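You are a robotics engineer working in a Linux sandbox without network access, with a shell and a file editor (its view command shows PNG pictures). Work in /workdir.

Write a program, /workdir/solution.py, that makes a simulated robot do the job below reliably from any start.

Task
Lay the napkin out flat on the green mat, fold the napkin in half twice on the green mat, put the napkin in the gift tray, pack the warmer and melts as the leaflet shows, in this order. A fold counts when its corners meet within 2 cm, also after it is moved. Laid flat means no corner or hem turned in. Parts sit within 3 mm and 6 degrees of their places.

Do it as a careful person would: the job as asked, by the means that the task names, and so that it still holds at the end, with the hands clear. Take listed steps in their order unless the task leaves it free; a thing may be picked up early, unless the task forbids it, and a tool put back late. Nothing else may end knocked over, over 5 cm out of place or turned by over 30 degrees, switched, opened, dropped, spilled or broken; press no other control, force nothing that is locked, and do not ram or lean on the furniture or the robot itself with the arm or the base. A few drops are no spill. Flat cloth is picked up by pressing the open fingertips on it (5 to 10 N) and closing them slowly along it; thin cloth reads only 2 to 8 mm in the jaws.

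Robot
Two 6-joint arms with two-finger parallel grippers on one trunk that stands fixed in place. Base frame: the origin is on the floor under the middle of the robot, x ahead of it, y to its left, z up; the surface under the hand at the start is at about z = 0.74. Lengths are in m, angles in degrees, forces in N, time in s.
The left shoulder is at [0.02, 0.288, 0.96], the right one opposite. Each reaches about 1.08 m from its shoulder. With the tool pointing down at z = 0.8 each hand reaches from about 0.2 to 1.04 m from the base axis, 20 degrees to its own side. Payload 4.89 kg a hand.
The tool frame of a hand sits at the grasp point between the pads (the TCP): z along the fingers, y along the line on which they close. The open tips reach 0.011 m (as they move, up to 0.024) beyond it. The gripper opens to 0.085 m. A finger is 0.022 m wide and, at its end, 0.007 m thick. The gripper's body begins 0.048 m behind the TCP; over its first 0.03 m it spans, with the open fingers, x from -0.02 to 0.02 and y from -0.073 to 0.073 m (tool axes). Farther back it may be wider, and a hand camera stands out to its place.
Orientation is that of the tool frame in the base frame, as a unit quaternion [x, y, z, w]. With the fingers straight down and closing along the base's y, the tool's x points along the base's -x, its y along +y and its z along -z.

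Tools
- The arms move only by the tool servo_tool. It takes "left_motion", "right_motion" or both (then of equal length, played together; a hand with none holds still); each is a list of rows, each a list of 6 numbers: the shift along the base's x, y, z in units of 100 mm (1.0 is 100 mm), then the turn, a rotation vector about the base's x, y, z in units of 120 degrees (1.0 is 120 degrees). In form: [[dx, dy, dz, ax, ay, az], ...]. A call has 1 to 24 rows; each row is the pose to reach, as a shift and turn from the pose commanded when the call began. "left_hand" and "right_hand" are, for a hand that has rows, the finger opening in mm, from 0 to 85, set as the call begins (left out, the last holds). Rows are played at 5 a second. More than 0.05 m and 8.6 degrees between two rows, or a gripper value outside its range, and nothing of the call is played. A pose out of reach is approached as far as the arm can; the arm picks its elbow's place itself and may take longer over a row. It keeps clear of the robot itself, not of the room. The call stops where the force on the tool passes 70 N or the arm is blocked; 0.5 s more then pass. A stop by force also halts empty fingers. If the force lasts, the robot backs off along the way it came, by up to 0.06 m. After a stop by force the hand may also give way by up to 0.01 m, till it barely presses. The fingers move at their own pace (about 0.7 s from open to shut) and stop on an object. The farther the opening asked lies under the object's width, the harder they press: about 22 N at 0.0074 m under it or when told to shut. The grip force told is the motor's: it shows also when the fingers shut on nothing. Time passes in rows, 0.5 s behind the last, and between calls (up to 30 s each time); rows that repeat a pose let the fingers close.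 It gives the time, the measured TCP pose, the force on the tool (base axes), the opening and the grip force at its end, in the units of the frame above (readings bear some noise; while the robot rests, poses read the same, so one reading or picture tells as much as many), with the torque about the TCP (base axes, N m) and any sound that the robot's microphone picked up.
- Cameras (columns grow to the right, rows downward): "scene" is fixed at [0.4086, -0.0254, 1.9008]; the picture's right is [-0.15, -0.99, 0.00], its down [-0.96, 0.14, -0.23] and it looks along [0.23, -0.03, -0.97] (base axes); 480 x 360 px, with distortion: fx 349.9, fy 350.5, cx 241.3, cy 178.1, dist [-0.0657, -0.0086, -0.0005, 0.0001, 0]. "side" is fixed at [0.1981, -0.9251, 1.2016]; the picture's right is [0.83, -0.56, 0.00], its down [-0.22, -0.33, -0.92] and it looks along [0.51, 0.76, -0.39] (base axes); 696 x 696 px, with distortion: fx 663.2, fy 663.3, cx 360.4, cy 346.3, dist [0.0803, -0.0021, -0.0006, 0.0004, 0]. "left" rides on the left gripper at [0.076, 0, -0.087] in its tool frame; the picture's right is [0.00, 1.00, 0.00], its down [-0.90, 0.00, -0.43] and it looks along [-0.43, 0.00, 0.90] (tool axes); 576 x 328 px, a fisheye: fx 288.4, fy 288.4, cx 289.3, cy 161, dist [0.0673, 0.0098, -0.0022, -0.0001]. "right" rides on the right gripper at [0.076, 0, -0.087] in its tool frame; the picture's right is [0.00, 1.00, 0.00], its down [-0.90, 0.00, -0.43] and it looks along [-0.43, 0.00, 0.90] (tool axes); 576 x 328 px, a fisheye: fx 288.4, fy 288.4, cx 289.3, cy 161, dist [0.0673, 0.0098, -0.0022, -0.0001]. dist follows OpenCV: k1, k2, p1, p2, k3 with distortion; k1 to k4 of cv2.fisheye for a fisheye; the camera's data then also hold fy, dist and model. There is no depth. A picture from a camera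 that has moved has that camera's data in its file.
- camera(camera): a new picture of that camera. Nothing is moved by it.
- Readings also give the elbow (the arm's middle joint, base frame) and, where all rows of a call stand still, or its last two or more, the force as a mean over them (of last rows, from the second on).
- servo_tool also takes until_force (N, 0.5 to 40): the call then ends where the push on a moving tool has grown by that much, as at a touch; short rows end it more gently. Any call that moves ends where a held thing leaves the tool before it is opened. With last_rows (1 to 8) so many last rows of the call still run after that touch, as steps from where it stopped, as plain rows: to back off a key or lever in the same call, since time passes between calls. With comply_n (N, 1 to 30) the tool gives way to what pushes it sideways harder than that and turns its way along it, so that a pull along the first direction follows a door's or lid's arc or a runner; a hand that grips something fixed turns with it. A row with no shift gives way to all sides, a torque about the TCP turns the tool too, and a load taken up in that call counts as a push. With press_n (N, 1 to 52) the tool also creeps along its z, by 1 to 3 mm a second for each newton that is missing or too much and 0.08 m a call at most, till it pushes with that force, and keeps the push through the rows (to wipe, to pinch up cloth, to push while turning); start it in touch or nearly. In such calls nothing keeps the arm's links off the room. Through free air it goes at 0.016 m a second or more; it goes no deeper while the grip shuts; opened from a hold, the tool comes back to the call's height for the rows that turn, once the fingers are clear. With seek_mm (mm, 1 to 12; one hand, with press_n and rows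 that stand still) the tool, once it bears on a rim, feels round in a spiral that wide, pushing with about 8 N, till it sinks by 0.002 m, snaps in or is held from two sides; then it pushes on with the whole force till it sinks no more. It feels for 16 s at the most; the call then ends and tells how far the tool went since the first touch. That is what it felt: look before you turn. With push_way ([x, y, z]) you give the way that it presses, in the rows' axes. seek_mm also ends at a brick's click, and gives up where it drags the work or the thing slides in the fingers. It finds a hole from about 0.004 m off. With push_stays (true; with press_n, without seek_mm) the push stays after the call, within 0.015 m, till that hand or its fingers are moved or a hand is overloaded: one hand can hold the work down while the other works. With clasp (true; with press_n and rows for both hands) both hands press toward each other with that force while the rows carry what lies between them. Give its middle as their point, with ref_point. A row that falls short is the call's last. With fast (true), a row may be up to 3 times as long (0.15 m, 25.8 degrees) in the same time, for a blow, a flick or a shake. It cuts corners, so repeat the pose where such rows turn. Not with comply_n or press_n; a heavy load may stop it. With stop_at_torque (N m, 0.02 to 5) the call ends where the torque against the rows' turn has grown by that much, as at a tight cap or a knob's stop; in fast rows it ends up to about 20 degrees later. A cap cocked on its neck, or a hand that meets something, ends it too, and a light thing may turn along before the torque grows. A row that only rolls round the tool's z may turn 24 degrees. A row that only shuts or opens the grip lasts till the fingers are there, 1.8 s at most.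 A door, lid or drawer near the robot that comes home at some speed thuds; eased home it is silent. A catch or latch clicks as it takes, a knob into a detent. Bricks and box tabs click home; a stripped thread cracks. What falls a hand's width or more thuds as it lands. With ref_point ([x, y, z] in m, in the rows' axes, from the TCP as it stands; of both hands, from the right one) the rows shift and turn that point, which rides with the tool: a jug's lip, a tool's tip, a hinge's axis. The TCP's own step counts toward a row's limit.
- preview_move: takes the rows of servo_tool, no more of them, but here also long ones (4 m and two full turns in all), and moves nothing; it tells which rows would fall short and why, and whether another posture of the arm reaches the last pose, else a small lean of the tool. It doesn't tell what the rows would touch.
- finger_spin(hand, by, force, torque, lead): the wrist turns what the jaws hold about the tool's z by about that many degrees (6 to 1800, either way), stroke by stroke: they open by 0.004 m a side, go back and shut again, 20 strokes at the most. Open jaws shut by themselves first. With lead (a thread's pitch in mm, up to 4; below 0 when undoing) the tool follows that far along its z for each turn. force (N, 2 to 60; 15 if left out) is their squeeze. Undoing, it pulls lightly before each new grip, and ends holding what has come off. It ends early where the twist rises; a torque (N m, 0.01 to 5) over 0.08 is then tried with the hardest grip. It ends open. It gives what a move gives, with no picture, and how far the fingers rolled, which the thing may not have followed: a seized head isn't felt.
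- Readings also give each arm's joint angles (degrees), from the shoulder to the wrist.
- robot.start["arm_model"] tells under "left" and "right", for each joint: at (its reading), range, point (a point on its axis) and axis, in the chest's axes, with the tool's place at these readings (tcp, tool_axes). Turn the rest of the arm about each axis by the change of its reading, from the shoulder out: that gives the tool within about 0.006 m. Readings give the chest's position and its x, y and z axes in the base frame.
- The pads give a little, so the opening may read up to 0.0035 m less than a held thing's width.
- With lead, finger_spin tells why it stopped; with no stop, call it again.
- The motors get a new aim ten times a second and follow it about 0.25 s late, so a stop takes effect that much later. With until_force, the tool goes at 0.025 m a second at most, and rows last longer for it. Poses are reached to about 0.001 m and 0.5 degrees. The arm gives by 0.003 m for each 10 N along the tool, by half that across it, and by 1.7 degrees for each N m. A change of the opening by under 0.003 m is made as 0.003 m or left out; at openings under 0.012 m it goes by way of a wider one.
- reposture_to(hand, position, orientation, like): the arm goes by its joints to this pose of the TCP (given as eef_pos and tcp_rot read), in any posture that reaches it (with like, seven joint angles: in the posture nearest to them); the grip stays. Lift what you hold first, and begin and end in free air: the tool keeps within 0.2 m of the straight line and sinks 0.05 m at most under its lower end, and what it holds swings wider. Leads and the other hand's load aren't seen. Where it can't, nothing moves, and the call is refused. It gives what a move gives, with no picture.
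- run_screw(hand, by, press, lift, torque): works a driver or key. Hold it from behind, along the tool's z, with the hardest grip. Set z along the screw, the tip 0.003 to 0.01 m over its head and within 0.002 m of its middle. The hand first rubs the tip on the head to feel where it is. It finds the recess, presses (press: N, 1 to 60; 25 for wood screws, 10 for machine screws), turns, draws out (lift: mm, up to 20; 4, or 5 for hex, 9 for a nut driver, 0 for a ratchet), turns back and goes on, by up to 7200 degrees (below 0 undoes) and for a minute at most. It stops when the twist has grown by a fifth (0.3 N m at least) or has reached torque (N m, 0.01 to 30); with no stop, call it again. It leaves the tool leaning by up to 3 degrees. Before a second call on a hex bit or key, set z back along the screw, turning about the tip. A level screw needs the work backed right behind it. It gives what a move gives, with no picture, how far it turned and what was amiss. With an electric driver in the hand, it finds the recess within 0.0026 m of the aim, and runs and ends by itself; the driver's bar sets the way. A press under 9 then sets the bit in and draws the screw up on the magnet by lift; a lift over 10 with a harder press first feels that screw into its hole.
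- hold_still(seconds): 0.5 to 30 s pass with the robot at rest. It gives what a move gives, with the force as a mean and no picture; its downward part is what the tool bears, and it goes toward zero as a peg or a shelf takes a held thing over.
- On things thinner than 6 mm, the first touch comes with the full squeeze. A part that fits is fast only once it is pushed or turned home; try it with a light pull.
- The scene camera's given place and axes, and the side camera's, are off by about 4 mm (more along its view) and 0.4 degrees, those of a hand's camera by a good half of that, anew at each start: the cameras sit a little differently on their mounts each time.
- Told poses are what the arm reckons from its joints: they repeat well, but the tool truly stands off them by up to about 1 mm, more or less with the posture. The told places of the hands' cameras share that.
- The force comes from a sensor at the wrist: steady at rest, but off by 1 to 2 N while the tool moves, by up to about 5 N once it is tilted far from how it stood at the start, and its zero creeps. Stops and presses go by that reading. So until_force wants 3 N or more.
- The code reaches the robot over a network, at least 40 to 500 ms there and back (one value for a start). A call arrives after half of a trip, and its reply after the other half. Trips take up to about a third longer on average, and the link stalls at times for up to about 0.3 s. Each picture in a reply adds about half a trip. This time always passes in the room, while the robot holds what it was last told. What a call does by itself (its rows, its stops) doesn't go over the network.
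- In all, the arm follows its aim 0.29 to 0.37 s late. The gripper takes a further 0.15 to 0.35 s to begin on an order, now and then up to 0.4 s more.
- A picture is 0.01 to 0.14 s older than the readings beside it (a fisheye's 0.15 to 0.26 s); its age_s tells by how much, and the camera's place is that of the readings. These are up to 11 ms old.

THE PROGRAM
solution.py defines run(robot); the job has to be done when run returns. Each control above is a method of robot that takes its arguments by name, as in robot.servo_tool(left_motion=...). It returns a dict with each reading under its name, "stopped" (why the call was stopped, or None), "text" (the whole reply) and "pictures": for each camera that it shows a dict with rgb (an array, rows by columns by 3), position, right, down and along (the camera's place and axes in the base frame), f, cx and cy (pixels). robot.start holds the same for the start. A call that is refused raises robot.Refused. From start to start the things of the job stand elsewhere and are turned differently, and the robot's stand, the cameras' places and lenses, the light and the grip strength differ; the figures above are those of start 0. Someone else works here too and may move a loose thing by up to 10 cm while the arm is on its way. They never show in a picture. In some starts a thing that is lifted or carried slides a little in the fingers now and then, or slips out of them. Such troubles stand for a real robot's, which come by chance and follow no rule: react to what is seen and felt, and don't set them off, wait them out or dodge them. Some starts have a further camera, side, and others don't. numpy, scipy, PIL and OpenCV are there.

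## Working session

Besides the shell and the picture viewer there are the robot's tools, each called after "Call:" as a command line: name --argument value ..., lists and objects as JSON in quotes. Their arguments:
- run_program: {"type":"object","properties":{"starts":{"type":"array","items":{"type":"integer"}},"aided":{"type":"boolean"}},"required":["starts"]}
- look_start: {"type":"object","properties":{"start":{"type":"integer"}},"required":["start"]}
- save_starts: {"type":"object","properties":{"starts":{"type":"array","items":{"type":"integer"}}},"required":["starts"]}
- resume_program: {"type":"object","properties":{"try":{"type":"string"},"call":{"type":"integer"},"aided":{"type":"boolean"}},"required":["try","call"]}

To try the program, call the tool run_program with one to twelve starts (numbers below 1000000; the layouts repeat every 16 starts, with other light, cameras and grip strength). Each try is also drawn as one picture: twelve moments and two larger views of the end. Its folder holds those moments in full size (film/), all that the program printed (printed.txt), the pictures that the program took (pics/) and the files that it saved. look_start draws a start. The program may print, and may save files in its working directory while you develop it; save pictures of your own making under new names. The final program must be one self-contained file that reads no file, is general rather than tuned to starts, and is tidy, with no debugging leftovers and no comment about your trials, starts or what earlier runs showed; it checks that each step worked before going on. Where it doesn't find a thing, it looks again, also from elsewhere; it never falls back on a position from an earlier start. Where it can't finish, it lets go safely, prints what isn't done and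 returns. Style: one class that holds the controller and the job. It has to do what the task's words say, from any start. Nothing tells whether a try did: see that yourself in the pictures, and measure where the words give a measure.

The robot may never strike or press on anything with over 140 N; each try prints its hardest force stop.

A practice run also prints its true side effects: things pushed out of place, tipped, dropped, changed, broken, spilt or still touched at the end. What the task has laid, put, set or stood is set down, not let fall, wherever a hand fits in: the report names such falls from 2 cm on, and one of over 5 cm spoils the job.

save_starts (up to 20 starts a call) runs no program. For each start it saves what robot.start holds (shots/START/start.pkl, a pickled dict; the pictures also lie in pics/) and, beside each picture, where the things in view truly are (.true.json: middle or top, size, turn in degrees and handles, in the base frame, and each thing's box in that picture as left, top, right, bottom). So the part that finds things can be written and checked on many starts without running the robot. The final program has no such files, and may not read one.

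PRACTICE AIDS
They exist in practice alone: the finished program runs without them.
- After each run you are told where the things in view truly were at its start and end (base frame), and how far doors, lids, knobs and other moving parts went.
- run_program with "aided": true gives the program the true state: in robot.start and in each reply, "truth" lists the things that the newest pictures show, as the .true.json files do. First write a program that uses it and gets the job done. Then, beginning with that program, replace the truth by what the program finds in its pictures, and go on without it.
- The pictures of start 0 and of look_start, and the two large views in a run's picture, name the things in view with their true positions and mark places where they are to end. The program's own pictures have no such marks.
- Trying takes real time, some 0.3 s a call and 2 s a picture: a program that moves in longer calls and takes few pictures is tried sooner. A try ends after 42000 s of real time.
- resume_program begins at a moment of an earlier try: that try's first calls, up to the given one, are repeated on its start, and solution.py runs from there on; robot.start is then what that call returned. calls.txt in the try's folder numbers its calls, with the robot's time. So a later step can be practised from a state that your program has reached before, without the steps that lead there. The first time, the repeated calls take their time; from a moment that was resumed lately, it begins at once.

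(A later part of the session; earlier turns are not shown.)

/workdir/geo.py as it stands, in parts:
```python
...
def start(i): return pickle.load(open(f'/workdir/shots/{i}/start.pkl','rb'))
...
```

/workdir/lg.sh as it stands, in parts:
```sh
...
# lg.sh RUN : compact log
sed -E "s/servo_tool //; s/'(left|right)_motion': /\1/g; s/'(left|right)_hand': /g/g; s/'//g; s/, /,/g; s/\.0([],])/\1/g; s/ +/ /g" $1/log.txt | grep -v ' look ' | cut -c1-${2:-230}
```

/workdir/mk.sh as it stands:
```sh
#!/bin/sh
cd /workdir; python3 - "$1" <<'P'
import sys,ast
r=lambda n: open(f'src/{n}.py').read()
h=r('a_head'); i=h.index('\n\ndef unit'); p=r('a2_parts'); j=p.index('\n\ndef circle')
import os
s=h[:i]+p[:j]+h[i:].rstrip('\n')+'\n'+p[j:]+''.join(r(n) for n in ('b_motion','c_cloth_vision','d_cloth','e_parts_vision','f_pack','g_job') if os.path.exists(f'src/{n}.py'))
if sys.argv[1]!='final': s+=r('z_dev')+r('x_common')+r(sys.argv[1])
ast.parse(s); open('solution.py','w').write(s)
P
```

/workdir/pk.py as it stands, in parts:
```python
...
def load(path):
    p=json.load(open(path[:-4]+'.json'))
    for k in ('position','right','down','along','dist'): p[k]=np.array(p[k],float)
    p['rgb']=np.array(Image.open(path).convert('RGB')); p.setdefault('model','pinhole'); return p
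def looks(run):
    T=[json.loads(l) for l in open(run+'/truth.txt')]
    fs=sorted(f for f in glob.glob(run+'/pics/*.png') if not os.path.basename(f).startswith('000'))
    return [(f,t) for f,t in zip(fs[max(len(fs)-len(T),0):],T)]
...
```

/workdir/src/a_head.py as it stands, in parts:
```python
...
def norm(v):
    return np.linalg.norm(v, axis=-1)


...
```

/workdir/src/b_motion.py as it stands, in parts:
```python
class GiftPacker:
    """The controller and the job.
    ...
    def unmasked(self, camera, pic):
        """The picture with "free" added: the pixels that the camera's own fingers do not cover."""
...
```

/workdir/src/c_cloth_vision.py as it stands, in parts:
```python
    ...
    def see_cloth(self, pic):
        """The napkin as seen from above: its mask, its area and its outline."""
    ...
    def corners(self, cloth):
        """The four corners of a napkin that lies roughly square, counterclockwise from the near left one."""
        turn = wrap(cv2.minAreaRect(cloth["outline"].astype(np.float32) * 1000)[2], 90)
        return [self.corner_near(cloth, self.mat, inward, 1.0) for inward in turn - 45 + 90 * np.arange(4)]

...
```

```bash
cd /workdir && grep -hE "SEEN" runs/037_start6[478]/log.txt runs/037_start7[1245]/log.txt | grep -v "SEEN [12]" | awk '{$1="";print}' | cut -c1-210 | grep -E "area 0\.(09|1)"; grep -E " N2[3-9] | N3[01] " runs/037_start64/log.txt | cut -c1-200
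```

```text
 c346.3] N18 SEEN None 0.3 0.7 1.4 0.3 [327 289 307 313] 0.023 area 0.0976 TRUE open 0.87 top 0.772 [[-221, 172, 1], [-168, -152, 10], [106, -113, 1], [103, 211, 1]]
 c376.9] N20 SEEN 0 0.2 0.4 0.3 0.3 [327 324 327 324] 0.006 area 0.1082 TRUE open 0.96 top 0.752 [[-211, 185, 4], [-209, -144, 10], [120, -154, 1], [116, 179, 1]]
 c195.4] N10 SEEN None 0.7 0.3 0.3 0.5 [284 332 251 330] 0.008 area 0.0901 TRUE open 0.79 top 0.758 [[-208, -131, 9], [-210, 138, 18], [89, 69, 1], [124, -116, 7]]
 c224.9] N12 SEEN None 0.6 0.4 0.2 0.5 [291 330 258 334] 0.006 area 0.0923 TRUE open 0.8 top 0.763 [[-210, -123, 10], [-185, 145, 23], [108, 60, 2], [122, -132, 7]]
 c257.2] N14 SEEN None 0.6 0.4 0.3 0.5 [290 333 255 337] 0.008 area 0.0926 TRUE open 0.8 top 0.762 [[-210, -120, 4], [-187, 146, 22], [106, 64, 2], [124, -127, 7]]
 c295.4] N16 SEEN None 0.6 0.3 0.2 0.4 [282 326 254 339] 0.007 area 0.0901 TRUE open 0.79 top 0.761 [[-213, -125, 6], [-183, 131, 21], [110, 41, 2], [115, -149, 6]]
 c193.4] N8 SEEN None 1.0 0.1 0.5 0.8 [321 333 324 297] 0.030 area 0.1009 TRUE open 0.89 top 0.764 [[96, 185, 6], [-202, 171, 2], [-209, -152, 5], [121, -138, 15]]
 c329.0] N15 SEEN None 0.7 1.1 0.3 0.6 [297 306 300 304] 0.014 area 0.0967 TRUE open 0.86 top 0.772 [[98, -154, 1], [-211, -126, 1], [-221, 164, 31], [65, 157, 1]]
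 c480.9] N22 SEEN None 0.5 0.7 0.4 0.3 [326 295 329 313] 0.010 area 0.1031 TRUE open 0.91 top 0.756 [[-214, 189, 10], [101, 168, 5], [91, -162, 6], [-195, -108, 1]]
 c190.0] N8 SEEN 0 0.2 0.3 0.3 0.5 [328 330 326 327] 0.007 area 0.1100 TRUE open 0.97 top 0.748 [[154, -160, 1], [179, 163, 1], [-151, 195, 4], [-177, -136, 1]]
 c144.4] N6 SEEN None 0.8 0.4 0.1 0.4 [278 329 290 305] 0.016 area 0.0945 TRUE open 0.83 top 0.764 [[-201, -125, 18], [123, -124, 7], [114, 125, 4], [-160, 167, 16]]
 c198.4] N8 SEEN 0 0.2 0.2 0.3 0.2 [330 332 330 335] 0.008 area 0.1109 TRUE open 0.97 top 0.756 [[161, -151, 16], [157, 174, 3], [-178, 162, 1], [-164, -170, 6]]
 c122.9] N6 SEEN None 1.1 0.6 0.4 0.2 [323 325 329 301] 0.011 area 0.1044 TRUE open 0.93 top 0.762 [[-200, -149, 1], [127, -128, 3], [108, 204, 1], [-190, 177, 2]]
 c162.1] N8 SEEN None 0.9 0.4 0.2 0.6 [332 328 324 307] 0.009 area 0.1047 TRUE open 0.93 top 0.759 [[-181, -154, 1], [149, -115, 2], [111, 208, 9], [-199, 176, 3]]
 c190.8] N10 SEEN None 0.2 0.3 0.5 1.3 [327 327 311 309] 0.011 area 0.1069 TRUE open 0.96 top 0.752 [[147, -156, 1], [132, 154, 1], [-180, 170, 6], [-185, -162, 1]]
 c234.5] N12 SEEN None 0.1 0.4 0.6 1.0 [329 299 328 324] 0.019 area 0.1085 TRUE open 0.95 top 0.763 [[64, -139, 1], [116, 174, 1], [-211, 183, 7], [-213, -149, 1]]
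 c268.6] N14 SEEN 0 0.2 0.4 0.1 0.3 [332 332 332 326] 0.004 area 0.1104 TRUE open 0.97 top 0.754 [[118, 203, 1], [-208, 192, 14], [-205, -138, 5], [129, -132, 3]]
 c173.9] N8 SEEN 0 0.2 0.3 0.5 0.1 [333 333 326 330] 0.008 area 0.1109 TRUE open 0.97 top 0.768 [[120, 187, 3], [-212, 179, 1], [-206, -154, 9], [114, -131, 28]]
[4757s c408.1] N23 SEEN 1 0.2 0.1 0.3 0.2 [164 341 159 333] 0.006 area 0.0562 TRUE open 0.51 top 0.753 [[-188, 51, 7], [-186, 42, 1], [148, 44, 1], [141, 51, 1]]
[4769s c411.7] N24 ends [[-186.5, 45.5], [-183.5, -118.0], [-187.0, 45.0], None]  TRUE open 0.51 top 0.753 [[-188, 51, 7], [-186, 42, 1], [148, 44, 1], [141, 51, 1]]
[4773s c411.7] N25 abandon  TRUE open 0.51 top 0.753 [[-188, 51, 7], [-186, 42, 1], [148, 44, 1], [141, 51, 1]]
[4787s c417.9] N26 SEEN 1 0.1 0.2 0.4 0.4 [165 339 163 330] 0.005 area 0.0563 TRUE open 0.51 top 0.753 [[-188, 51, 7], [-186, 42, 1], [148, 44, 1], [141, 51, 1]]
[4798s c421.4] N27 ends [[-186.5, 47.0], [-182.0, -118.0], [-187.1, 44.8], None]  TRUE open 0.51 top 0.753 [[-188, 51, 7], [-186, 42, 1], [148, 44, 1], [141, 51, 1]]
[4801s c421.4] N28 abandon  TRUE open 0.51 top 0.753 [[-188, 51, 7], [-186, 42, 1], [148, 44, 1], [141, 51, 1]]
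[4818s c427.7] N29 SEEN 1 0.1 0.2 0.3 0.5 [164 338 161 330] 0.004 area 0.0559 TRUE open 0.51 top 0.753 [[-188, 51, 7], [-186, 42, 1], [148, 44, 1], [141, 51, 1]]
[4831s c431.1] N30 ends [[-188.0, 45.5], [-183.5, -118.0], [-185.9, 44.8], [-187.3, -111.4]]  TRUE open 0.51 top 0.753 [[-188, 51, 7], [-186, 42, 1], [148, 44, 1], [141, 51, 1]]
[4919s c439.4] N31 swept 0.0036 0.0028  TRUE open 0.45 top 0.769 [[-156, 24, 21], [-152, 30, 15], [144, 38, 2], [137, 44, 1]]
```

```bash
cd /workdir && cat lg.sh; show(){ awk "/ N$2 /,/ N$3 /" runs/037_start$1/log.txt | sed -E 's/^\[[0-9]+s //; s/servo_tool //; s/_motion//g; s/_hand//g; s/, /,/g' | cut -c1-230; }; show 67 14 15; echo; show 67 16 17; echo; show 68 8 9; echo; show 68 15 16; echo; show 74 6 7
```

```text
#!/bin/sh
# lg.sh RUN : compact log
sed -E "s/servo_tool //; s/'(left|right)_motion': /\1/g; s/'(left|right)_hand': /g/g; s/'//g; s/, /,/g; s/\.0([],])/\1/g; s/ +/ /g" $1/log.txt | grep -v ' look ' | cut -c1-${2:-230}
c257.2] N14 SEEN None 0.6 0.4 0.3 0.5 [290 333 255 337] 0.008 area 0.0926 TRUE open 0.8 top 0.762 [[-210,-120,4],[-187,146,22],[106,64,2],[124,-127,7]]
c257.2] hem 1 [np.float64(4.7),np.float64(4.9),np.float64(5.1),np.float64(4.4)]
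c260.2]    {'left': 10,'left': 38.0,'right': 10,'right': 38.0}  |l [0.7544,-0.0115,0.8379][-46.0,-0.0,0.0] F[-0.3,-0.7,0.0] w0.0381 g0.1 |r [0.4597,-0.0067,0.8375][44.0,-0.0,-0.0] F[0.0,-0.3,0.0] w0.0381 g0.0
c260.2]    look left 30
c260.2]    look right 31
c262.2]    {'left': 4,'right': 4}  |l [0.7554,-0.0118,0.768][-46.0,0.0,0.0] F[-0.4,-0.2,0.2] w0.0381 g0.0 |r [0.4619,-0.0029,0.768][44.0,0.0,-0.0] F[0.0,0.0,0.4] w0.0381 g0.1
c263.5]    {'press_n': 6,'left': 3,'right': 3}  |l [0.7558,-0.0117,0.764][-46.0,0.0,-0.0] F[-1.2,0.5,5.8] w0.0381 g0.7 |r [0.4621,-0.0029,0.7641][44.0,0.0,-0.0] F[-0.9,-1.4,6.6] w0.0385 g0.3
c269.2]    {'press_n': 6,'left': 1,'left': 0.0,'right': 1,'right': 0.0}  |l [0.7553,-0.0118,0.7653][-46.0,-0.0,-0.0] F[-0.7,0.1,4.6] w0.0 g18.6 |r [0.4626,-0.0031,0.7656][44.0,0.0,0.0] F[1.1,0.3,7.0] w0.0019 g4.3
c270.2]    {'left': 1,'right': 1}  |l [0.7553,-0.0118,0.7653][-46.0,-0.0,-0.0] F[-0.7,0.2,4.5] w0.0 g18.9 |r [0.4626,-0.0031,0.7656][44.0,0.0,0.0] F[0.9,0.3,7.2] w0.0019 g4.2
c272.1]    {'left': 1,'left': 36.0}  |l [0.7551,-0.0118,0.7655][-46.0,-0.0,-0.0] F[0.2,-0.6,0.2] w0.0359 g0.0
c273.5]    {'left': 3}  |l [0.7554,-0.0116,0.8479][-46.0,-0.0,-0.0] F[-0.3,-0.1,-0.5] w0.0359 g0.1
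c275.0]    {'left': 1,'left': 38.0}  |l [0.7551,-0.0117,0.8379][-46.0,0.0,0.0] F[0.2,-0.2,0.2] w0.0389 g0.0
c275.0]    look left 32
c276.8]    {'left': 4}  |l [0.7415,-0.016,0.7676][-46.0,-0.0,-0.0] F[-0.4,-0.2,0.5] w0.0389 g0.0
c279.0]    {'press_n': 6,'left': 3}  |l [0.7417,-0.0161,0.7639][-46.0,0.0,-0.0] F[-0.8,-0.1,5.9] w0.0381 g0.4
c284.7]    {'press_n': 6,'left': 1,'left': 0.0}  |l [0.7418,-0.0162,0.7653][-46.0,0.0,-0.0] F[-1.8,0.6,5.5] w0.0 g0.3
c285.7]    {'left': 1}  |l [0.7418,-0.0162,0.7653][-46.0,0.0,-0.0] F[-1.8,0.6,5.5] w0.0 g0.5
c287.6]    {'left': 1,'left': 36.0}  |l [0.7418,-0.0162,0.7655][-46.0,-0.0,-0.0] F[-0.4,0.1,0.0] w0.0359 g0.1
c288.9]    {'left': 3}  |l [0.7414,-0.0162,0.8465][-46.0,-0.0,-0.0] F[-0.3,-0.1,-0.3] w0.0359 g0.0
c288.9]    look left 33
c288.9]    look right 34
c288.9] N15 abandon  TRUE open 0.77 top 0.76 [[-207,-121,9],[-184,131,20],[110,41,2],[114,-149,6]]

c295.4] N16 SEEN None 0.6 0.3 0.2 0.4 [282 326 254 339] 0.007 area 0.0901 TRUE open 0.79 top 0.761 [[-213,-125,6],[-183,131,21],[110,41,2],[115,-149,6]]
c295.4] hem 3 [np.float64(4.9),np.float64(5.2),np.float64(4.9),np.float64(4.8)]
c301.2]    {'left': 20,'left': 38.0,'right': 20,'right': 38.0}  |l [0.7625,0.1861,0.838][-144.0,0.0,-0.0] F[-0.4,-0.5,0.4] w0.0381 g0.0 |r [0.4658,0.2337,0.8387][-54.0,-0.0,0.0] F[-0.4,-0.3,0.1] w0.0385 g0.0
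c301.2]    look left 36
c301.2]    look right 37
c303.2]    {'left': 4,'right': 4}  |l [0.7549,0.1811,0.7678][-144.0,-0.0,0.0] F[-0.3,0.0,0.6] w0.0381 g0.1 |r [0.468,0.2323,0.7676][-54.0,-0.0,0.0] F[-0.2,-0.4,0.8] w0.0385 g0.1
c304.6]    {'press_n': 6,'left': 3,'right': 3}  |l [0.7553,0.1805,0.7644][-144.0,0.0,0.0] F[-0.9,0.3,6.2] w0.0381 g0.5 |r [0.4677,0.2325,0.7645][-54.0,0.0,0.0] F[0.7,0.0,7.7] w0.0389 g0.9
c310.3]    {'press_n': 6,'left': 1,'left': 0.0,'right': 1,'right': 0.0}  |l [0.7548,0.1806,0.7658][-144.0,-0.0,0.0] F[-1.4,0.4,5.8] w0.0 g28.8 |r [0.4688,0.2321,0.766][-54.0,0.0,-0.0] F[0.6,0.1,6.0] w0.0019 g12.6
c312.4]    {'left': 1,'left': 36.0}  |l [0.7546,0.1806,0.7656][-144.0,-0.0,0.0] F[-0.5,-0.1,0.3] w0.0359 g0.0
c313.8]    {'left': 3}  |l [0.7545,0.1807,0.8476][-144.0,-0.0,0.0] F[0.1,0.2,0.0] w0.0359 g0.1
c315.3]    {'left': 1,'left': 38.0}  |l [0.7617,0.1858,0.8382][-144.0,0.0,-0.0] F[-0.4,-0.3,0.1] w0.0389 g0.0
c315.3]    look left 38
c317.1]    {'left': 4}  |l [0.7395,0.1883,0.768][-144.0,-0.0,-0.0] F[-0.2,-0.6,0.4] w0.0389 g0.2
c319.3]    {'press_n': 6,'left': 3}  |l [0.74,0.1881,0.7642][-144.0,0.0,-0.0] F[-0.7,-1.0,7.8] w0.0385 g0.1
c321.6]    {'press_n': 6,'left': 1,'left': 0.0}  |l [0.7401,0.1887,0.7661][-144.0,-0.0,-0.0] F[-0.6,-1.0,6.1] w0.0011 g35.8
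c323.8]    {'left': 1,'left': 36.0}  |l [0.7398,0.1885,0.7652][-144.0,-0.0,-0.0] F[-0.3,-0.3,0.1] w0.0359 g0.1
c325.1]    {'left': 3}  |l [0.7397,0.1883,0.8481][-144.0,-0.0,-0.0] F[0.2,0.0,0.0] w0.0359 g0.1
c325.1]    look left 39
c325.1]    look right 40
c325.1] N17 abandon  TRUE open 0.76 top 0.769 [[-217,-120,6],[-178,132,29],[102,51,5],[116,-136,6]]

c193.4] N8 SEEN None 1.0 0.1 0.5 0.8 [321 333 324 297] 0.030 area 0.1009 TRUE open 0.89 top 0.764 [[96,185,6],[-202,171,2],[-209,-152,5],[121,-138,15]]
c193.4] hem 1 [np.float64(2.1),np.float64(1.7),np.float64(4.6),np.float64(6.6)]
c197.0]    {'left': 10,'left': 38.0,'right': 10,'right': 38.0}  |l [0.8509,0.1846,0.8382][-42.0,0.0,0.0] F[0.2,-0.3,0.0] w0.0384 g0.1 |r [0.556,0.1716,0.8376][48.0,0.0,-0.0] F[0.4,-0.4,0.1] w0.038 g0.2
c197.0]    look left 20
c197.0]    look right 21
c199.8]    {'left': 4,'right': 4}  |l [0.8477,0.1818,0.7675][-42.0,0.0,-0.0] F[0.7,-0.2,-0.1] w0.0384 g0.1 |r [0.5558,0.1708,0.7685][48.0,-0.0,0.0] F[0.5,-0.1,0.0] w0.038 g0.1
c201.4]    {'press_n': 6,'left': 3,'right': 3}  |l [0.8477,0.1818,0.7633][-42.0,0.0,-0.0] F[-0.2,-0.6,3.7] w0.0384 g0.0 |r [0.5558,0.1708,0.7631][48.0,-0.0,0.0] F[-0.3,-0.7,3.8] w0.038 g0.6
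c203.1]    {'press_n': 6,'left': 3,'right': 3}  |l [0.8479,0.1817,0.7632][-42.0,0.0,-0.0] F[-1.1,-0.1,7.0] w0.0384 g0.3 |r [0.5559,0.1709,0.7631][48.0,-0.0,0.0] F[-0.7,-1.1,6.2] w0.038 g0.8
c209.0]    {'press_n': 6,'left': 1,'left': 0.0,'right': 1,'right': 0.0}  |l [0.847,0.1814,0.7644][-42.0,0.0,-0.0] F[-2.6,-1.9,6.0] w0.0016 g9.4 |r [0.5574,0.1709,0.7645][48.0,0.0,0.0] F[2.7,0.1,5.7] w0.0023 g8.9
c212.5]    {'left': 15,'right': 15} STOP stopped in row 12 (left hand): the held thing left the tool; the commanded pose is now the measured one |l [0.7469,0.3816,1.039][23.0,0.0,-0.0] F[0.1,-0.2,-0.2] w0.0 g0.0 |r [0.6684,0.1598,
c212.5]       TEXT stopped in row 12 (left hand): the held thing left the tool; the commanded pose is now the measured one
c212.5]    look left 22
c212.5]    look right 23
c212.5] N9 abandon  TRUE open 0.21 top 1.026 [[-26,35,7],[-103,-191,1],[-61,-169,286],[-103,-30,26]]

c329.0] N15 SEEN None 0.7 1.1 0.3 0.6 [297 306 300 304] 0.014 area 0.0967 TRUE open 0.86 top 0.772 [[98,-154,1],[-211,-126,1],[-221,164,31],[65,157,1]]
c329.0] hem 1 [np.float64(3.7),np.float64(3.8),np.float64(4.6),np.float64(5.3)]
c332.7]    {'left': 10,'left': 38.0,'right': 10,'right': 38.0}  |l [0.8174,0.1714,0.838][-51.0,-1.0,-0.0] F[-0.1,0.2,0.3] w0.038 g0.0 |r [0.5506,0.1967,0.8375][40.0,0.0,-0.0] F[0.0,-0.3,-0.1] w0.038 g0.0
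c332.7]       TEXT stops so far: 1
c332.7]    look left 32
c332.7]    look right 33
c335.5]    {'left': 4,'right': 4}  |l [0.8202,0.1734,0.7676][-51.0,0.0,0.0] F[0.1,-0.6,0.9] w0.038 g0.1 |r [0.5508,0.1974,0.7682][39.0,-0.0,0.0] F[0.3,-0.5,0.5] w0.038 g0.1
c335.5]       TEXT stops so far: 1
c337.2]    {'press_n': 6,'left': 3,'right': 3}  |l [0.8201,0.1738,0.7632][-51.0,0.0,0.0] F[0.1,0.5,4.8] w0.038 g0.2 |r [0.5508,0.1974,0.7631][39.0,-0.0,0.0] F[-0.2,-0.7,4.5] w0.038 g0.7
c337.2]       TEXT stops so far: 1
c343.2]    {'press_n': 6,'left': 1,'left': 0.0,'right': 1,'right': 0.0}  |l [0.8198,0.1732,0.7645][-51.0,0.0,0.0] F[-2.7,-0.6,6.3] w0.0023 g9.6 |r [0.5522,0.1973,0.7645][39.0,0.0,0.0] F[2.8,0.2,5.2] w0.0016 g4.5
c343.2]       TEXT stops so far: 1
c344.4]    {'left': 1,'right': 1}  |l [0.8198,0.1732,0.7645][-51.0,0.0,0.0] F[-2.6,-1.2,5.9] w0.0023 g9.5 |r [0.5522,0.1973,0.7645][39.0,0.0,0.0] F[2.9,0.0,5.2] w0.0016 g4.6
c344.4]       TEXT stops so far: 1
c347.4]    {'left': 16,'right': 16} STOP stopped in row 11 (right hand): the held thing left the tool; the commanded pose is now the measured one |l [0.7541,0.3353,1.0048][7.0,0.0,0.0] F[0.0,-0.4,-0.1] w0.0021 g9.5 |r [0.6458,0.17
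c347.4]       TEXT stops so far: 1
c347.4]       TEXT stopped in row 11 (right hand): the held thing left the tool; the commanded pose is now the measured one
c347.4]    look left 34
c347.4]    look right 35
c347.4] N16 abandon  TRUE open 0.34 top 0.989 [[41,24,242],[38,-75,11],[-233,23,35],[48,105,1]]

c122.9] N6 SEEN None 1.1 0.6 0.4 0.2 [323 325 329 301] 0.011 area 0.1044 TRUE open 0.93 top 0.762 [[-200,-149,1],[127,-128,3],[108,204,1],[-190,177,2]]
c122.9] hem 2 [np.float64(2.7),np.float64(1.8),np.float64(2.2),np.float64(3.3)]
c127.7]    {'left': 20,'left': 38.0,'right': 20,'right': 38.0}  |l [0.836,0.3298,0.8381][-131.0,-0.0,-0.0] F[-0.1,-0.6,0.0] w0.038 g0.0 |r [0.8511,0.0424,0.8403][147.0,12.0,-8.0] F[-0.8,0.3,-0.4] w0.038 g0.0
c127.7]    look left 18
c127.7]    look right 19
c129.5]    {'left': 4,'right': 4}  |l [0.838,0.3319,0.7671][-131.0,-0.0,-0.0] F[0.0,-0.4,0.2] w0.038 g0.0 |r [0.853,0.0416,0.7702][139.0,9.0,-8.0] F[-0.4,0.4,0.2] w0.038 g0.2
c130.8]    {'press_n': 6,'left': 3,'right': 3}  |l [0.8381,0.3319,0.764][-131.0,0.0,-0.0] F[-0.9,-0.3,7.1] w0.0383 g0.7 |r [0.8536,0.0406,0.7661][139.0,9.0,-8.0] F[-1.3,1.1,5.9] w0.038 g0.8
c136.4]    {'press_n': 6,'left': 1,'left': 0.0,'right': 1,'right': 0.0}  |l [0.8378,0.332,0.7657][-131.0,0.0,-0.0] F[-0.3,-1.0,6.1] w0.0023 g6.1 |r [0.8542,0.0406,0.767][139.0,10.0,-8.0] F[0.7,1.0,5.8] w0.0 g19.3
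c138.3]    {'right': 1,'right': 36.0}  |r [0.8539,0.0405,0.7673][139.0,10.0,-8.0] F[-0.2,0.7,-0.2] w0.036 g0.1
c139.6]    {'right': 3}  |r [0.8539,0.0406,0.8455][139.0,9.0,-8.0] F[-0.2,0.3,-1.0] w0.036 g0.0
c139.6] SHORT right [0.0,0.0,-0.004,0.0,-0.402,-0.095]
c140.7]    {'right': 2,'right': 38.0}  |r [0.8499,0.0418,0.8401][147.0,12.0,-8.0] F[-0.1,0.2,0.3] w0.0389 g0.1
c140.7]    look right 20
c142.3]    {'right': 4}  |r [0.8627,0.0601,0.7695][155.0,13.0,-6.0] F[-0.5,0.2,0.0] w0.0389 g0.1
c144.3]    {'press_n': 6,'right': 3}  |r [0.8643,0.0598,0.7664][155.0,13.0,-6.0] F[-0.6,0.8,4.7] w0.0383 g0.3
c150.0]    {'press_n': 6,'right': 1,'right': 0.0}  |r [0.8643,0.06,0.7675][155.0,13.0,-6.0] F[0.3,1.3,5.9] w0.0 g1.8
c150.8]    {'right': 1}  |r [0.8643,0.06,0.7675][155.0,13.0,-6.0] F[0.3,1.0,5.9] w0.0 g1.8
c152.5]    {'right': 1,'right': 36.0}  |r [0.8639,0.0598,0.7677][155.0,13.0,-6.0] F[-0.6,0.4,-0.4] w0.036 g0.0
c153.8]    {'right': 3}  |r [0.8643,0.0589,0.8448][155.0,13.0,-6.0] F[-0.1,0.4,-0.8] w0.036 g0.0
c153.8] SHORT right [0.0,-0.001,-0.005,0.0,0.0,0.0]
c153.8]    look left 21
c153.8]    look right 22
c153.8] N7 abandon  TRUE open 0.91 top 0.759 [[-181,-154,1],[149,-114,2],[108,206,11],[-198,176,3]]
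```

```bash
cd /workdir && grep -hE " N[0-9]+ tips" runs/037_start*/log.txt runs/034_start*/log.txt | sed -E 's/^\[[0-9]+s c[0-9.]+\] N[0-9]+ //; s/TRUE open [0-9.]+ top [0-9.]+//; s/, /,/g' | cut -c1-200; cat pk.py | head -30; python3 - <<'P'
import pickle
st=pickle.load(open('/workdir/shots/0/start.pkl','rb')); print(st['arm_model']['left']['range'])
P
```

```text
tips [[121,-151],[112,176],[-210,183],[-204,-150]]   [[-211,185,4],[-209,-144,10],[120,-154,1],[116,179,1]]
tips [[112,-169],[124,158],[-203,182],[-217,-154]]   [[111,-165,7],[-219,-151,9],[-208,177,8],[125,159,1]]
tips [[124,-145],[124,182],[-209,185],[-205,-147]]   [[-208,-145,7],[-209,189,1],[127,185,1],[124,-145,3]]
tips [[119,-137],[119,190],[-196,188],[-211,-136]]   [[120,192,2],[-194,191,1],[-213,-138,1],[118,-137,5]]
tips [[118,-158],[124,164],[-203,185],[-209,-148]]   [[124,-162,1],[-209,-149,4],[-207,182,5],[125,169,1]]
tips [[150,-161],[177,166],[-147,196],[-178,-131]]   [[154,-160,1],[179,163,1],[-151,195,4],[-177,-136,1]]
tips [[168,-161],[156,174],[-179,160],[-159,-172]]   [[161,-151,16],[157,174,3],[-178,162,1],[-164,-170,6]]
tips [[130,-158],[122,170],[-202,185],[-200,-151]]   [[129,-154,10],[125,171,1],[-204,178,13],[-201,-154,2]]
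tips [[130,-133],[113,203],[-203,200],[-198,-140]]   [[118,203,1],[-208,192,14],[-205,-138,5],[129,-132,3]]
tips [[127,-156],[120,185],[-212,176],[-203,-158]]   [[120,187,3],[-212,179,1],[-206,-154,9],[114,-131,28]]
tips [[157,-157],[118,164],[-192,154],[-167,-176]]   [[156,-155,5],[117,147,1],[-193,154,8],[-172,-171,11]]
tips [[124,-144],[119,186],[-211,182],[-198,-148]]   [[123,187,1],[-210,186,1],[-202,-147,3],[123,-142,7]]
tips [[126,-146],[124,176],[-204,179],[-196,-150]]   [[129,-150,1],[-197,-149,4],[-208,174,12],[121,171,11]]
tips [[147,-167],[147,163],[-179,151],[-174,-186]]   [[150,159,3],[149,-169,1],[-178,-183,6],[-180,148,9]]
tips [[132,-128],[115,206],[-207,166],[-197,-151]]   [[115,201,8],[132,-130,1],[-200,-151,4],[-208,170,1]]
tips [[123,-148],[130,186],[-200,185],[-197,-151]]   [[-198,-139,19],[126,-149,1],[128,185,6],[-202,183,2]]
tips [[157,-170],[155,164],[-154,186],[-173,-140]]   [[-158,181,11],[-172,-142,1],[153,-163,10],[152,152,1]]
tips [[161,-164],[146,167],[-179,140],[-167,-190]]   [[-171,-183,10],[161,-164,2],[146,159,11],[-180,142,1]]
tips [[117,-136],[124,179],[-202,176],[-206,-156]]   [[124,180,1],[-203,177,1],[-210,-149,11],[101,-136,1]]
tips [[151,-140],[136,184],[-188,174],[-169,-157]]   [[152,-145,1],[138,184,1],[-188,178,1],[-170,-156,5]]
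tips [[154,-163],[145,171],[-186,160],[-176,-170]]   [[147,-154,18],[146,170,3],[-188,162,1],[-178,-173,1]]
tips [[152,-170],[152,164],[-182,143],[-179,-182]]   [[149,155,12],[-182,145,1],[-181,-183,1],[152,-174,1]]
import numpy as np, cv2, json, glob, os
from PIL import Image
def load(path):
    p=json.load(open(path[:-4]+'.json'))
    for k in ('position','right','down','along','dist'): p[k]=np.array(p[k],float)
    p['rgb']=np.array(Image.open(path).convert('RGB')); p.setdefault('model','pinhole'); return p
def looks(run):
    T=[json.loads(l) for l in open(run+'/truth.txt')]
    fs=sorted(f for f in glob.glob(run+'/pics/*.png') if not os.path.basename(f).startswith('000'))
    return [(f,t) for f,t in zip(fs[max(len(fs)-len(T),0):],T)]
def things(t): return {x['name']+('_top' if 'top' in x else ''):x for x in (t['truth'] or [])}
[[-170.0, 170.0], [-95.0, 112.0], [0.0, 0.0], [2.0, 164.0], [-66.0, 273.0], [-170.0, 170.0], [-175.0, 175.0]]
```

```bash
cd /workdir && ./mk.sh run24 && cat > rc.py <<'E'
import re,glob,ast,json,numpy as np,pk,solution as S
# raised corners: survey tips against hover tips
def ctl(d):
    c=S.GiftPacker.__new__(S.GiftPacker); c.camera_errors={}
    for l in open(d+'/log.txt'):
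        m=re.search(r'calib (\w+) (\[.*\])',l)
        if m and m.group(1) not in c.camera_errors: c.camera_errors[m.group(1)]=np.array(ast.literal_eval(m.group(2)))[6:]/1000
    return c
def pic(c,f,t):
    p=pk.load(f); h=t['cam']; c.mat=np.array(t['mat']); c.pose=lambda k: np.array(t[k][0]); c.width=lambda k: t[k][1]
    return c.unmasked(h,p)
if __name__=='__main__':
  rows=[]
  for d in sorted(glob.glob('runs/03[47]_*')):
    c=ctl(d); L=pk.looks(d); last=None; sv=None
    for l in open(d+'/log.txt'):
        m=re.search(r'look (\w+) (\d+)',l)
        if m: last=int(m.group(2))
        if ' SEEN 0' in l: sv=last
        m=re.search(r' tips (\[\[.*?\]\]).*TRUE.*(\[\[.*\]\])',l)
        if m:
            p=pic(c,*L[sv-1]); cl=c.see_cloth(p); K=c.corners(cl); K=K[2:]+K[:2]
            H=np.array(ast.literal_eval(m.group(1))); T=np.array(ast.literal_eval(m.group(2)))
            for k,h in zip(K,H):
                s=(k['tip']-c.mat)*1000; t=T[np.argmin(S.norm(T[:,:2]-h))]
                rows.append((t[2],d[-2:],np.round(s-t[:2]).astype(int).tolist(),(h-t[:2]).tolist(),round(float(S.norm(s-h))),round(k['flaw'],1)))
  for r in sorted(rows,key=lambda r:-r[4])[:22]: print(r)
  print(np.percentile([r[4] for r in rows],[50,75,90]))
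E
python3 rc.py
```

```text
(np.int64(28), '75', [13, -10], [13, -25], 16, np.float64(0.5))
(np.int64(14), '74', [-1, 0], [5, 8], 10, 0.1)
(np.int64(19), '56', [1, -4], [1, -12], 8, 0.3)
(np.int64(11), '57', [0, 0], [4, 5], 7, np.float64(0.2))
(np.int64(10), '57', [4, -1], [4, -7], 6, np.float64(0.2))
(np.int64(18), '62', [9, -3], [7, -9], 6, np.float64(0.5))
(np.int64(12), '63', [2, 3], [3, 9], 6, 0.3)
(np.int64(9), '65', [2, 3], [2, -3], 6, np.float64(0.2))
(np.int64(5), '52', [3, 2], [1, -2], 5, np.float64(0.4))
(np.int64(11), '52', [2, -1], [5, -5], 5, np.float64(0.6))
(np.int64(1), '53', [1, 0], [-1, -4], 5, np.float64(0.1))
(np.int64(6), '54', [2, 2], [4, -3], 5, np.float64(0.4))
(np.int64(11), '57', [0, 4], [0, 8], 5, 0.2)
(np.int64(11), '58', [2, -2], [4, -7], 5, np.float64(0.3))
(np.int64(1), '70', [-7, -1], [-6, 4], 5, 0.3)
(np.int64(5), '70', [3, -2], [4, 3], 5, np.float64(0.1))
(np.int64(13), '73', [2, 3], [2, 7], 5, np.float64(0.3))
(np.int64(5), '74', [2, -1], [7, -2], 5, np.float64(0.3))
(np.int64(3), '53', [0, 0], [4, -1], 4, np.float64(0.2))
(np.int64(11), '54', [0, 2], [3, 5], 4, np.float64(0.2))
(np.int64(12), '54', [2, 2], [4, 5], 4, np.float64(0.4))
(np.int64(4), '54', [2, 2], [1, -1], 4, 0.2)
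[3. 4. 5.]
```

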